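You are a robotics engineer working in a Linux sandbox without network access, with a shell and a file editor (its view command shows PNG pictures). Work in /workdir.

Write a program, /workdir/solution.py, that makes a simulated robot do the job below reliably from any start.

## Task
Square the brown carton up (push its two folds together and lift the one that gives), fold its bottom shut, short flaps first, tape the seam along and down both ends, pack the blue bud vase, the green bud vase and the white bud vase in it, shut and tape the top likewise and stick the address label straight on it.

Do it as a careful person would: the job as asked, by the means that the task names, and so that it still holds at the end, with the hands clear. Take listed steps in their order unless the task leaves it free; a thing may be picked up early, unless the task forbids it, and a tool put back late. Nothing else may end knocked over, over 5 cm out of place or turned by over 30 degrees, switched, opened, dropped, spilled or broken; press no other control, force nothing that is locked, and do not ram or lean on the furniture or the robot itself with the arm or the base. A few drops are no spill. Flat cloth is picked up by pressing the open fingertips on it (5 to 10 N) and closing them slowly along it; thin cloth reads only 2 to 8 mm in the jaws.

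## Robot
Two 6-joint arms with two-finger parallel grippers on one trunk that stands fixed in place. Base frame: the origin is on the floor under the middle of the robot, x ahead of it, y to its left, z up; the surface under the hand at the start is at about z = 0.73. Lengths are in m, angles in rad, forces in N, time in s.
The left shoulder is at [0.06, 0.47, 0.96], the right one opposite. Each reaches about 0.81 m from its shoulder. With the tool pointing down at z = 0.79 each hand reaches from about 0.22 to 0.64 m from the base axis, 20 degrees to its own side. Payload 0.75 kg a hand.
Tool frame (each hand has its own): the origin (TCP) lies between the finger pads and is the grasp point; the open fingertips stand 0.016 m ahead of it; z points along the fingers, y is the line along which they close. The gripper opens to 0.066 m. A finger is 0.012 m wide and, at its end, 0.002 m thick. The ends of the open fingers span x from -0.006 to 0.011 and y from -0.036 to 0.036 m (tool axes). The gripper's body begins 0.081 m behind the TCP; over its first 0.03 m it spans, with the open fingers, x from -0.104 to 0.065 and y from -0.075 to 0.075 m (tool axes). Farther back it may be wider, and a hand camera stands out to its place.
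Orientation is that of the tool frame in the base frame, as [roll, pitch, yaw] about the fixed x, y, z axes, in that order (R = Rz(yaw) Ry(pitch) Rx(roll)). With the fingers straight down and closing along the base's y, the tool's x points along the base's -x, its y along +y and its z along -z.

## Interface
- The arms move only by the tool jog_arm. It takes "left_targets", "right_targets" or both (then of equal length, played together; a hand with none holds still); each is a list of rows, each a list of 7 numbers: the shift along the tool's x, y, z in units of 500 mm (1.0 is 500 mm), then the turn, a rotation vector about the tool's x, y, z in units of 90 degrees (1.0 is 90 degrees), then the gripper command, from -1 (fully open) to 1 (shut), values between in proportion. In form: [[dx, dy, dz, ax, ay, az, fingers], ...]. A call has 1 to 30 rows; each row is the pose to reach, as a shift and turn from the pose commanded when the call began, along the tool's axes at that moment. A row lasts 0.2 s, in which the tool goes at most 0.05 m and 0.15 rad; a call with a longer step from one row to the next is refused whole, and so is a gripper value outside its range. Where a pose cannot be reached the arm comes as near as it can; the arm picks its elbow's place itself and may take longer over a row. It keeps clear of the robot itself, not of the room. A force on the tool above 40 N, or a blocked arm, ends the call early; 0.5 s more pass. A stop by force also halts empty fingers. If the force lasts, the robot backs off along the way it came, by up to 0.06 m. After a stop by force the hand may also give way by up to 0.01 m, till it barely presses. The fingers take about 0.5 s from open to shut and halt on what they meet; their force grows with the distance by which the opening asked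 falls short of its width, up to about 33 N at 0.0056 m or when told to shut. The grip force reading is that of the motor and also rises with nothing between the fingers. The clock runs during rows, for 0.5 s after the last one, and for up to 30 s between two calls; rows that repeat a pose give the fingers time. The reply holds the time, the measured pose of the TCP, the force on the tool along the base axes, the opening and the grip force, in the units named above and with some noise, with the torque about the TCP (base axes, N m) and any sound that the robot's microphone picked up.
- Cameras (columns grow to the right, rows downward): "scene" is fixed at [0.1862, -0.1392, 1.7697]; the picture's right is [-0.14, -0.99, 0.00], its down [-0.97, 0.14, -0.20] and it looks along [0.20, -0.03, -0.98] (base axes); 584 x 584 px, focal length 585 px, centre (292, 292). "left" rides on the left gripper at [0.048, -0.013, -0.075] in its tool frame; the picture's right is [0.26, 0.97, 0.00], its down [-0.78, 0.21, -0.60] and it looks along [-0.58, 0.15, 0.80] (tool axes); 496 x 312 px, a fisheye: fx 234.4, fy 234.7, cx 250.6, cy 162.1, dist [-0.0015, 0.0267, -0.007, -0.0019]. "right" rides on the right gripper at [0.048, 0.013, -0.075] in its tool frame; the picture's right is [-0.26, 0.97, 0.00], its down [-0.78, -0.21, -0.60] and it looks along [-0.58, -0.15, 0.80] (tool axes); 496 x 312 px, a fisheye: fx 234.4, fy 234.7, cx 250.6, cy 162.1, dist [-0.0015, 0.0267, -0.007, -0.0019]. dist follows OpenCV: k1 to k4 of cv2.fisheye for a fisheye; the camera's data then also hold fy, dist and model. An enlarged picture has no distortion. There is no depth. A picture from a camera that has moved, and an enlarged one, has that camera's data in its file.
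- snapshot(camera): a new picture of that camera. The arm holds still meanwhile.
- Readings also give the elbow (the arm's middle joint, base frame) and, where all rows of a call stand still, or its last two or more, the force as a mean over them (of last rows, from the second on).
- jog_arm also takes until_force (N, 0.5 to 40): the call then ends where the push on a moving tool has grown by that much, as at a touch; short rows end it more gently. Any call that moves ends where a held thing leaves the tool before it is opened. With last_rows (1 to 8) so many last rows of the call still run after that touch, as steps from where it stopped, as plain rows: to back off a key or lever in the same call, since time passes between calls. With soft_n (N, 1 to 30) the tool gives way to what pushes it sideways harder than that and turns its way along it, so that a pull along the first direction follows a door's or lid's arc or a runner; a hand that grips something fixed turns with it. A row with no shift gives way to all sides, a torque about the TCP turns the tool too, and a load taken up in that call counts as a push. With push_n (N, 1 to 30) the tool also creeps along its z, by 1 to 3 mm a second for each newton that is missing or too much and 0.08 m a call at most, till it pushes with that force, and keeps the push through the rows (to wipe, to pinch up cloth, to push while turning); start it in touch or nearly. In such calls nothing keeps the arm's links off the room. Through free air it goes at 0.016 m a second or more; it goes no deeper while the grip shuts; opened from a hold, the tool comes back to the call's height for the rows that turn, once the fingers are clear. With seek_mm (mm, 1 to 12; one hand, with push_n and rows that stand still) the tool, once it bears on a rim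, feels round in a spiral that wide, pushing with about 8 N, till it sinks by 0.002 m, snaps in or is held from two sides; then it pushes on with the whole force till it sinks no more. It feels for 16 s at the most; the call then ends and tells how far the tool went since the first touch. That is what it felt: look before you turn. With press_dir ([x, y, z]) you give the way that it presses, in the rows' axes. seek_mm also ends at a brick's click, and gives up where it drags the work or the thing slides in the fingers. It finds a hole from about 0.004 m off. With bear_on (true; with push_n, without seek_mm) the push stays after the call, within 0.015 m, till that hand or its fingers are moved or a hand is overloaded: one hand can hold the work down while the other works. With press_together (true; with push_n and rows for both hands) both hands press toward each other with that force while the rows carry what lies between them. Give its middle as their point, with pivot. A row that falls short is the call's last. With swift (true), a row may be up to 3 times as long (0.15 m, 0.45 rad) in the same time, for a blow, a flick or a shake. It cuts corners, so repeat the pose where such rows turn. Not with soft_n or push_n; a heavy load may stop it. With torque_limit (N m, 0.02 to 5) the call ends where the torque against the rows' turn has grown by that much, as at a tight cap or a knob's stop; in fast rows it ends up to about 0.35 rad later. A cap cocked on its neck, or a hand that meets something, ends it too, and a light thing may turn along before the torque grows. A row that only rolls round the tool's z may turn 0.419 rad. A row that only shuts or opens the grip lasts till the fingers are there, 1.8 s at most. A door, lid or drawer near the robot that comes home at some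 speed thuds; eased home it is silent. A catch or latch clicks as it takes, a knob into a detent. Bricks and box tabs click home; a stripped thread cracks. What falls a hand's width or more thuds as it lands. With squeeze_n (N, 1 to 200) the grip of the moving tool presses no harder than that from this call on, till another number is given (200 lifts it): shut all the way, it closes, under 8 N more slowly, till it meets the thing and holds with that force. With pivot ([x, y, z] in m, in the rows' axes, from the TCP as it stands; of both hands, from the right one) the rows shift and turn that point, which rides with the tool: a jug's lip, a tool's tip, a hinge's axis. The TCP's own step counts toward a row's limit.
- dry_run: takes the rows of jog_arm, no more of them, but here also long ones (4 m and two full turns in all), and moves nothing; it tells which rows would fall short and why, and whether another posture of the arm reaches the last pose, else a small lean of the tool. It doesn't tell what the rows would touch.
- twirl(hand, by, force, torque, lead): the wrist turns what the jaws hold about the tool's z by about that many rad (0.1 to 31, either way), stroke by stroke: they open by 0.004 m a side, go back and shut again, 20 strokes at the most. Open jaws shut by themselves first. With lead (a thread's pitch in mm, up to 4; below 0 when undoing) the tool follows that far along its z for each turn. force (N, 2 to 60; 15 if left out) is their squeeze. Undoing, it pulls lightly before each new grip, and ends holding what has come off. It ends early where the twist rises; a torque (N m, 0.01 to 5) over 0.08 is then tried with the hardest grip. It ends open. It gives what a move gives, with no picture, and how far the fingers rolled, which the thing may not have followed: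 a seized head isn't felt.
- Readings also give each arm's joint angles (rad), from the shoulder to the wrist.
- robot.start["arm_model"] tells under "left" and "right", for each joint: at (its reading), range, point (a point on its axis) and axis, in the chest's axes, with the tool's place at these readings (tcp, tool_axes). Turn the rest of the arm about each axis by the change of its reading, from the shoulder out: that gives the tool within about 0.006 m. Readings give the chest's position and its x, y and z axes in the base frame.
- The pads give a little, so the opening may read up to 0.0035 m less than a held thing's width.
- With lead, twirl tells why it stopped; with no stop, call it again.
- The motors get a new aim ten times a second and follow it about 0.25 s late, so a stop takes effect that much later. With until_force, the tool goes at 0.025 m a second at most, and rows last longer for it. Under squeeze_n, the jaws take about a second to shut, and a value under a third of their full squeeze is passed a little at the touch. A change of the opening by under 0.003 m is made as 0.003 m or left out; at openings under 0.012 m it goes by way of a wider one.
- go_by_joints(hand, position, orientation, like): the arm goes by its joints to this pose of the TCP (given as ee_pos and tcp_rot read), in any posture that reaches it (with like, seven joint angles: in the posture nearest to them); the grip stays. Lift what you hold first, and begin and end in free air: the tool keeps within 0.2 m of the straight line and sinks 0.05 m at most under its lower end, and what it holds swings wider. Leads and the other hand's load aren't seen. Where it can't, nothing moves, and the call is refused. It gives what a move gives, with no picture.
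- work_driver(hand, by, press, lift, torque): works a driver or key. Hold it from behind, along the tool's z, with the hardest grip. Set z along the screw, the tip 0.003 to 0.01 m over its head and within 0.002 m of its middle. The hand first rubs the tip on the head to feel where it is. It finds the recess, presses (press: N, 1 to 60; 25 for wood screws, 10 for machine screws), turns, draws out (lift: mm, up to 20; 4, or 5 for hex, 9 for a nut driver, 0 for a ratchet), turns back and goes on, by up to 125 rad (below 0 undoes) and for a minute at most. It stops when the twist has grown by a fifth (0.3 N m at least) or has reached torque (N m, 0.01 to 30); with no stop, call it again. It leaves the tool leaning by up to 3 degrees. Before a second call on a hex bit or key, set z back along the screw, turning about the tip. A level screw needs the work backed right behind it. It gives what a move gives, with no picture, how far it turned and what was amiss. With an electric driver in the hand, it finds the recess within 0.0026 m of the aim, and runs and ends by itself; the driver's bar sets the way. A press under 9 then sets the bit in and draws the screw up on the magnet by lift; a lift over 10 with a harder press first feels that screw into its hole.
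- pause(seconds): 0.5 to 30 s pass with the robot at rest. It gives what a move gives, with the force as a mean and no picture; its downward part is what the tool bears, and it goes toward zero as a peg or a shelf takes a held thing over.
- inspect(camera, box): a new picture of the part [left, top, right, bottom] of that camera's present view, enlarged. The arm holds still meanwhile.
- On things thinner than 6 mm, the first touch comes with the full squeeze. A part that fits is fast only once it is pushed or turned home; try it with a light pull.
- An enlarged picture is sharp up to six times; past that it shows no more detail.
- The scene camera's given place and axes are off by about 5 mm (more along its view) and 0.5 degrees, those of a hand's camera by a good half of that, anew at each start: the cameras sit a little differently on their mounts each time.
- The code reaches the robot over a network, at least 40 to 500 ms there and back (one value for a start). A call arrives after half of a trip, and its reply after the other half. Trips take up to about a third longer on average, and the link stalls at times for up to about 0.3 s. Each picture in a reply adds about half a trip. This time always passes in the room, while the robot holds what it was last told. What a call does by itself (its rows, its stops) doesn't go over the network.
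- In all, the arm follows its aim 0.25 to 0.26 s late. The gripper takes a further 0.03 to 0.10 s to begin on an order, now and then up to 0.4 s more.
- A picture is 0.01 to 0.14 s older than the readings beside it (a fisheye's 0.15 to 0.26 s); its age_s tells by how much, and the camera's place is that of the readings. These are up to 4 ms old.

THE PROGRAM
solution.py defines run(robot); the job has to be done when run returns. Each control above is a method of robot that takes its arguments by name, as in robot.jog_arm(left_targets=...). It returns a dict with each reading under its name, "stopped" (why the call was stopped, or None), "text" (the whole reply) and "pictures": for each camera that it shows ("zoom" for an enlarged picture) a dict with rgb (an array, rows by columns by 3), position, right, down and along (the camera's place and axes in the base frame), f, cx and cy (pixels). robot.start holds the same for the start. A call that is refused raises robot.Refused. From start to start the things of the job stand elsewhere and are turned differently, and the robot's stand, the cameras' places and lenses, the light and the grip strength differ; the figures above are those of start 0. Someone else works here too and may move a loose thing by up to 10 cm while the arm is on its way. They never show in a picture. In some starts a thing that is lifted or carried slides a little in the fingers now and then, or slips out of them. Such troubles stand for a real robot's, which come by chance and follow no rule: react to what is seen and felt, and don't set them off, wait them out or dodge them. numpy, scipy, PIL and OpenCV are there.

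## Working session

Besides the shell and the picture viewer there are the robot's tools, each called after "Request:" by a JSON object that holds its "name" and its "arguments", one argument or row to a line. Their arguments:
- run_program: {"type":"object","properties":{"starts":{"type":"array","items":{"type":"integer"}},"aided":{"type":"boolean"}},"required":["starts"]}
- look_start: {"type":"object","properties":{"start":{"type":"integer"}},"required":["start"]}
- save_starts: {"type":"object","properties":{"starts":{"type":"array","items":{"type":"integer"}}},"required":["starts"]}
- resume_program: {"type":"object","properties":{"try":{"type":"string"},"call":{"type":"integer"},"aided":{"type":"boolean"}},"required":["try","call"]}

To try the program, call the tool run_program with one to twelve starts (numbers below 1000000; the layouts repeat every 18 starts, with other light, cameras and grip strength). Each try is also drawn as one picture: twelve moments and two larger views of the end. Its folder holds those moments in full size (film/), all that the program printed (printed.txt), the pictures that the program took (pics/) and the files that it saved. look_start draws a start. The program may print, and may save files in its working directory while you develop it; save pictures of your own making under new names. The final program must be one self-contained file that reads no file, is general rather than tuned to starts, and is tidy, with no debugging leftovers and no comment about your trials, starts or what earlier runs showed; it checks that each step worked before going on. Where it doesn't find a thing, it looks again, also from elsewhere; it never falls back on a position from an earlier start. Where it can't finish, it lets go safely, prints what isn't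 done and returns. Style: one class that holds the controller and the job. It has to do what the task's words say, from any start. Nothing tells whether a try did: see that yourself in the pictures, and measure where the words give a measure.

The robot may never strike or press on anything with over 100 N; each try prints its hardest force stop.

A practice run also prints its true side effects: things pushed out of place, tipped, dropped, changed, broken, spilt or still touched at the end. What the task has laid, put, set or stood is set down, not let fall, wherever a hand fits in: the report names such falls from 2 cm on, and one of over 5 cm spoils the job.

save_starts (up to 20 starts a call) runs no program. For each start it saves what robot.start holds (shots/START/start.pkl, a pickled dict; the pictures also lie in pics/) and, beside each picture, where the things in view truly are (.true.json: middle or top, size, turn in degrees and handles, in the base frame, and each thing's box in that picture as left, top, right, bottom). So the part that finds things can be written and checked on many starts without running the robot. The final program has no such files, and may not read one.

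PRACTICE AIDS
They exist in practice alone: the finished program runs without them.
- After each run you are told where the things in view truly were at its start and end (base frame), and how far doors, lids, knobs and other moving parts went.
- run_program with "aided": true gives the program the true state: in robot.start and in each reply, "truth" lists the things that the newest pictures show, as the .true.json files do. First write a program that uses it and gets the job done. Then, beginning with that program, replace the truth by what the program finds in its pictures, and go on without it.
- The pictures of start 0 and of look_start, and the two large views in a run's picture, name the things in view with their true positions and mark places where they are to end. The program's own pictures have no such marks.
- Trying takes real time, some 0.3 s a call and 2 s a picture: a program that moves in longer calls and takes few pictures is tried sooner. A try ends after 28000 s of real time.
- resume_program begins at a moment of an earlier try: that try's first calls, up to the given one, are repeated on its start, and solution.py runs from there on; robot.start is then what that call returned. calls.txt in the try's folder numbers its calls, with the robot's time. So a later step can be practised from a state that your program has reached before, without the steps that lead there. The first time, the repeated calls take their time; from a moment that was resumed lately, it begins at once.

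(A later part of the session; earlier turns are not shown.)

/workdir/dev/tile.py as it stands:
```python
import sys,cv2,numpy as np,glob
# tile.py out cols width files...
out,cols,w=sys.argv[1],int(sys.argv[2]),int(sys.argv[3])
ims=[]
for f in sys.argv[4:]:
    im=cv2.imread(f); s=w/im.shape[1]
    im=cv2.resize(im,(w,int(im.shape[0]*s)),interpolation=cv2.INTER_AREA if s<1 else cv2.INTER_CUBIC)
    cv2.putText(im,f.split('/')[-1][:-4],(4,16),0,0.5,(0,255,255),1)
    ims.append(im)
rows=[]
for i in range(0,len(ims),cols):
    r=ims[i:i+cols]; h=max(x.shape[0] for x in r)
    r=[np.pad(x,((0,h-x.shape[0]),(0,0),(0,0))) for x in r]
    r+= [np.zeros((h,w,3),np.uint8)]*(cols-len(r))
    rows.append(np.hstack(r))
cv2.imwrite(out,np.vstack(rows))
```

```bash
cd /workdir && ls runs/060_start8/pics | tail -12 && tail -5 runs/060_start8/calls.txt && wc dev/core.py && cat dev/e34.py
```

```text
167_right.json
167_right.png
170_zoom.json
170_zoom.png
172_zoom.json
172_zoom.png
175_zoom.json
175_zoom.png
177_zoom.json
177_zoom.png
178_zoom.json
178_zoom.png
137 252.8 s jog_arm
138 252.9 s inspect
139 254.1 s pause
140 254.2 s inspect
141 254.3 s inspect
  468  1768 29046 dev/core.py
def run(robot):
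    L=Lab4(robot,OFF8,'/workdir/runs/055_start8/back.pkl')
    try:
        flip2(L); L.mark('upright'); L.zoom_at([0.37,0.16,0.78],0.1); L.zoom_at([0.54,0.106,0.8],0.09)
    finally: L.save()
```

```bash
cd /workdir && python3 dev/tile.py view/a.png 2 584 runs/060_start8/pics/177_zoom.png runs/060_start8/pics/178_zoom.png runs/060_start8/pics/175_zoom.png runs/060_start8/pics/167_right.png && sed -n 1,215p dev/core.py
```

```text
import numpy as np, cv2, pickle, os
from scipy.spatial.transform import Rotation as Rot
np.set_printoptions(precision=4, suppress=True, linewidth=200)
SIDES=('left','right')
SIGN={'left':-1.0,'right':1.0}
SHOULDER={'left':np.array([0.06,0.47,0.96]),'right':np.array([0.06,-0.47,0.96])}
UPPER,BEND,FORE,HAND=0.30594,0.1962,0.3,0.1997
QMIN=np.array([-3.054,-1.815,0.035,-3.054,-1.8326,-3.054]); QMAX=np.array([3.054,1.2217,3.1067,3.054,2.199,3.054])
def rx(a): c,s=np.cos(a),np.sin(a); return np.array([[1,0,0],[0,c,-s],[0,s,c]])
def ry(a): c,s=np.cos(a),np.sin(a); return np.array([[c,0,s],[0,1,0],[-s,0,c]])
def rz(a): c,s=np.cos(a),np.sin(a); return np.array([[c,-s,0],[s,c,0],[0,0,1]])
def pose(p,R=None):
    T=np.eye(4); T[:3,3]=p
    if R is not None: T[:3,:3]=R
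    return T
def inv(T):
    return pose(-T[:3,:3].T@T[:3,3],T[:3,:3].T)
def unit(v): v=np.asarray(v,float); return v/np.linalg.norm(v)
def wrap(a): return (a+np.pi)%(2*np.pi)-np.pi
def rotvec(R): return Rot.from_matrix(R).as_rotvec()
def rot(v): return Rot.from_rotvec(v).as_matrix()
def frame(z,x=None,y=None):
    z=unit(z)
    if x is not None:
        x=unit(x-np.dot(x,z)*z); y=np.cross(z,x)
    else:
        y=unit(y-np.dot(y,z)*z); x=np.cross(y,z)
    return np.column_stack([x,y,z])
DOWN=np.diag([-1.0,1,-1])
def down(yaw=0.0): return rz(yaw)@DOWN
def chain(side,q):
    s=SIGN[side]; R1=rz(s*q[0]); P0=SHOULDER[side]
    E=P0+R1@ry(q[1]+BEND)@[0,0,UPPER]
    R3=R1@ry(q[1]+q[2]); W=E+R3[:,2]*FORE
    R4=R3@rz(s*q[3]); R=R4@ry(q[4])@rz(s*q[5])
    axes=[s*R1[:,2],R1[:,1],R1[:,1],s*R3[:,2],R4[:,1],s*R[:,2]]
    return pose(W+R[:,2]*HAND,R),[P0,P0,E,W,W,W],axes
def fk(side,q): return chain(side,q)[0]
def jac(side,q):
    T,P,A=chain(side,q)
    return np.array([np.r_[np.cross(a,T[:3,3]-p),a] for p,a in zip(P,A)]).T
def ik_all(side,T):
    s=SIGN[side]; W=T[:3,3]-HAND*T[:3,2]-SHOULDER[side]
    h=np.arctan2(W[1],W[0]); r=np.hypot(W[0],W[1]); d=np.hypot(r,W[2])
    c=(d*d-UPPER**2-FORE**2)/(2*UPPER*FORE)
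    if abs(c)>1: return []
    e=np.arccos(c)
    q2=np.arctan2(r,W[2])-np.arctan2(FORE*np.sin(e),UPPER+FORE*np.cos(e))-BEND; q3=e+BEND
    M=(rz(h)@ry(q2+q3)).T@T[:3,:3]
    b=np.arccos(np.clip(M[2,2],-1,1)); a=np.arctan2(M[1,2],M[0,2]); g=np.arctan2(M[2,1],-M[2,0])
    return [np.array([s*h,q2,q3,s*a,b,s*g]),np.array([s*h,q2,q3,s*wrap(a+np.pi),-b,s*wrap(g+np.pi)])]
def ik(side,T,near):
    c=ik_all(side,T)
    if not c: return None
    for q in c:
        for j in (3,5): q[j]=near[j]+wrap(q[j]-near[j])
    return min(c,key=lambda q:np.abs(q-near).sum())
def blend(A,B,t):
    return pose(A[:3,3]+(B[:3,3]-A[:3,3])*t,A[:3,:3]@rot(rotvec(A[:3,:3].T@B[:3,:3])*t))
def gap(A,B): return np.linalg.norm(A[:3,3]-B[:3,3]),np.linalg.norm(rotvec(A[:3,:3].T@B[:3,:3]))
def shifted(T,d): return pose(T[:3,3]+d,T[:3,:3])

class Lab:
    def __init__(self,robot):
        self.robot=robot; self.log=[]; self.truth={}; self.pics=[]
        self.T={}; self.q={}; self.F={}; self.open={}
        r=robot.start
        if 'left_ee_pos' not in r: r=robot.pause(seconds=0.5)
        self.read(r)
        self.cmd={s:self.T[s].copy() for s in SIDES}
        self.grip={s:-1.0 for s in SIDES}
    def read(self,r):
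        self.last=r; self.time=r.get('time',getattr(self,'time',0))
        for s in SIDES:
            if s+'_ee_pos' in r:
                self.T[s]=pose(r[s+'_ee_pos'],Rot.from_euler('xyz',r[s+'_tcp_rot']).as_matrix())
                self.q[s]=np.delete(np.array(r[s+'_joint angles']),2)
                self.F[s]=np.r_[r.get(s+'_mean force',r[s+'_force']),r[s+'_wrist_torque']]
                self.open[s]=r[s+'_opening']
        if r.get('truth'):
            self.things=r['truth']
            for t in r['truth']: self.truth[t['name']]=t
        return r
    def note(self,kind):
        self.log.append(dict(kind=kind,cmd={s:self.cmd[s].copy() for s in SIDES},r={k:v for k,v in self.last.items() if k!='pictures'}))
    def play(self,paths,grips=None,**opt):
        n=max(len(p) for p in paths.values()); grips=grips or {}
        for i in range(0,n,30):
            args={}; end={}
            for s,p in paths.items():
                p=list(p)+[p[-1]]*(n-len(p)); g=grips.get(s,self.grip[s]); Ci=inv(self.cmd[s]); rows=[]
                for T in p[i:i+30]:
                    D=Ci@T; rows.append([float(v) for v in np.r_[D[:3,3]/0.5,rotvec(D[:3,:3])/(np.pi/2),g]]); end[s]=T
                args[s+'_targets']=rows; self.grip[s]=g
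            r=self.read(self.robot.jog_arm(**args,**opt))
            for s in end: self.cmd[s]=end[s].copy()
            self.note('jog')
            if 'heard' in r['text'] and i+30<n: print('   >>',[l for l in r['text'].split('\n') if 'heard' in l])
            if r['stopped']:
                self.stopped(r,list(end)); return r
        return r
    def stopped(self,r,sides):
        for s in sides: self.cmd[s]=self.T[s].copy()
    def line(self,A,B,step=0.03,turn=0.13):
        d,a=gap(A,B); n=max(1,int(np.ceil(max(d/step,a/turn))))
        return [blend(A,B,(i+1)/n) for i in range(n)]
    def move(self,step=0.03,turn=0.13,grips=None,opt={},**goals):
        paths={}
        for s,G in goals.items():
            G=G if isinstance(G,list) else [G]; p=[]; A=self.cmd[s]
            for B in G: p+=self.line(A,B,step,turn); A=B
            paths[s]=p
        return self.play(paths,grips,**opt)
    def fingers(self,s,g,**opt): return self.play({s:[self.cmd[s]]*2},{s:g},**opt)
    def snap(self,cam,tag=''):
        r=self.read(self.robot.snapshot(camera=cam)); p=r['pictures'][cam]
        self.pics.append(dict(p,tag=tag,cam=cam,T=dict(self.T),q=dict(self.q),truth=r.get('truth'))); return p
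    def zoom(self,cam,box,tag=''):
        r=self.read(self.robot.inspect(camera=cam,box=[int(b) for b in box])); p=r['pictures']['zoom']
        self.pics.append(dict(p,tag=tag,cam=cam+'z',T=dict(self.T),q=dict(self.q),truth=r.get('truth'))); return p
    def zoom_at(self,P,half=0.15,tag=''):
        c=self.scene; u=project(c,P)[0]; h=half*c['f']/np.dot(np.array(P)-c['position'],c['along'])
        u=np.clip(u,h,584-h)
        return self.zoom('scene',[u[0]-h,u[1]-h,u[0]+h,u[1]+h],tag)
    def save(self):
        pickle.dump(dict(log=self.log,pics=self.pics),open('lab.pkl','wb'))
def project(c,P):
    d=np.atleast_2d(P)-c['position']; x,y,z=d@c['right'],d@c['down'],d@c['along']
    if c.get('model')=='fisheye':
        r=np.hypot(x,y)+1e-12; t=np.arctan2(r,z); k=c['dist']; td=t*(1+k[0]*t**2+k[1]*t**4+k[2]*t**6+k[3]*t**8)
        return np.column_stack([c['cx']+c['f']*td*x/r,c['cy']+c['fy']*td*y/r])
    return np.column_stack([c['cx']+c['f']*x/z,c['cy']+c['f']*y/z])
def rays(c,uv):
    uv=np.atleast_2d(np.asarray(uv,float)); x=(uv[:,0]-c['cx'])/c['f']; y=(uv[:,1]-c['cy'])/c.get('fy',c['f']); z=np.ones_like(x)
    if c.get('model')=='fisheye':
        td=np.hypot(x,y)+1e-12; t=td.copy(); k=c['dist']
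        for _ in range(8): t=td/(1+k[0]*t**2+k[1]*t**4+k[2]*t**6+k[3]*t**8)
        x,y,z=np.sin(t)*x/td,np.sin(t)*y/td,np.cos(t)
    d=np.outer(x,c['right'])+np.outer(y,c['down'])+np.outer(z,c['along'])
    return d/np.linalg.norm(d,axis=1,keepdims=True)
def on_plane(c,uv,z):
    d=rays(c,uv); return c['position']+d*((z-c['position'][2])/d[:,2])[:,None]
BODY=np.array([[x,y,z] for x in(-0.104,0.065) for y in(-0.04,0.04) for z in(-0.07,-0.13)]+[[x,y,-0.085] for x in(-0.04,0.04) for y in(-0.075,0.075)]+[[0,y,0.016] for y in(-0.036,0.036)])
def lowest(T): return (BODY@T[:3,:3].T+T[:3,3])[:,2].min()
def ok(s,T,near,m=0.1):
    q=ik(s,T,near)
    return None if q is None or (q<QMIN+m).any() or (q>QMAX-m).any() else q
def jointpath(s,q0,q1,step=0.03,turn=0.12):
    n=1
    while True:
        P=[fk(s,q0+(q1-q0)*i/n) for i in range(n+1)]
        g=np.array([gap(a,b) for a,b in zip(P,P[1:])])
        if g[:,0].max()<=step and g[:,1].max()<=turn: return P[1:]
        n+=1
FRICTION=np.array([0.0025,0.018,0.008,0.0035,0.004,0.0035])
def sag(s,q):
    T,P,A=chain(s,q); g=np.array([0,0,-1.0])
    tq=lambda j,c: np.dot(A[j],np.cross(c,g))
    u,f,h=P[2]-P[1],P[4]-P[2],T[:3,2]*HAND
    return np.array([0,tq(1,-0.068*u-0.034*f-0.035*h),tq(2,-0.02*f-0.008*h),tq(3,-0.055*h),tq(4,-0.04*h),0])
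def tool(heading,pitch,roll=0.0):
    """tool pointing toward heading, pitched below the horizontal; roll 0 = camera underneath"""
    return rz(heading)@ry(np.pi/2+pitch)@rz(roll)
D2R=np.pi/180
class Lab2(Lab):
    def __init__(self,robot,off=None,state=None):
        super().__init__(robot)
        self.off=off or {s:np.zeros(6) for s in SIDES}
        self.aim={s:self.q[s].copy() for s in SIDES}; self.dir={s:np.zeros(6) for s in SIDES}
        self.cmd={s:fk(s,self.q[s]+sag(s,self.q[s])) for s in SIDES}
        self.scene=robot.start['pictures'].get('scene'); self.calls=0
        if state: self.__dict__.update(pickle.load(open(state,'rb')))
    def mark(self,name):
        self.read(self.robot.pause(seconds=0.5))
        pickle.dump({k:getattr(self,k) for k in('off','aim','dir','cmd','grip','scene','truth')+tuple(getattr(self,'keep',()))},open(name+'.pkl','wb')); print('MARK',name,self.last['time'])
    def at(self,s): return fk(s,self.q[s]+self.off[s])
    def goal(self,s): return fk(s,self.aim[s]+self.off[s])
    def joints(self,s,path):
        out=[]; q=self.aim[s]+self.off[s]
        for T in path:
            n=ik(s,T,q)
            if n is None or (n-self.off[s]<QMIN).any() or (n-self.off[s]>QMAX).any(): raise RuntimeError(f'{s} cannot reach {T[:3,3]} {n}')
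            q=n; out.append(q-self.off[s])
        return out
    def drive(self,qs,grips=None,**opt):
        n=max(len(p) for p in qs.values()); P={}
        for s,p in qs.items():
            P[s]=[]
            for q in list(p)+[p[-1]]*(n-len(p)):
                self.dir[s]=np.clip(self.dir[s]+(q-self.aim[s])/0.003,-1,1); self.aim[s]=q
                P[s].append(fk(s,q+sag(s,q)+FRICTION*self.dir[s]))
        rows={s:[] for s in P}
        for i in range(n):
            prev={s:P[s][i-1] if i else self.cmd[s] for s in P}
            g=np.array([gap(prev[s],P[s][i]) for s in P]).max(0); k=int(max(g[0]/0.048,g[1]/0.145))+1
            for s in P: rows[s]+=[blend(prev[s],P[s][i],(j+1)/k) for j in range(k)]
        r=self.play(rows,grips,**opt)
        extra=[l for l in r['text'].split('\n') if not l.startswith(('left_','right_','time','chest','left joints','right joints'))]
        if extra: print('   >>',extra)
        return r
    def stopped(self,r,sides):
        for s in sides:
            self.aim[s]=self.q[s].copy(); self.dir[s]*=0; self.cmd[s]=self.T[s].copy()
    def go(self,step=0.03,turn=0.11,grips=None,opt={},**goals):
        qs={}
        for s,G in goals.items():
            G=G if isinstance(G,list) else [G]; p=[]; A=self.goal(s)
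            for B in G: p+=self.line(A,B,step,turn); A=B
            qs[s]=self.joints(s,p)
        return self.drive(qs,grips,**opt)
    def swing(self,grips=None,**goals):
        qs={}
        for s,T in goals.items():
            q=ik(s,T,np.array([0.5,0,1.5,0,1.2,0]))-self.off[s]; n=len(jointpath(s,self.aim[s],q,0.04,0.13)); qs[s]=[self.aim[s]+(q-self.aim[s])*(i+1)/n for i in range(n)]
        return self.drive(qs,grips)
```

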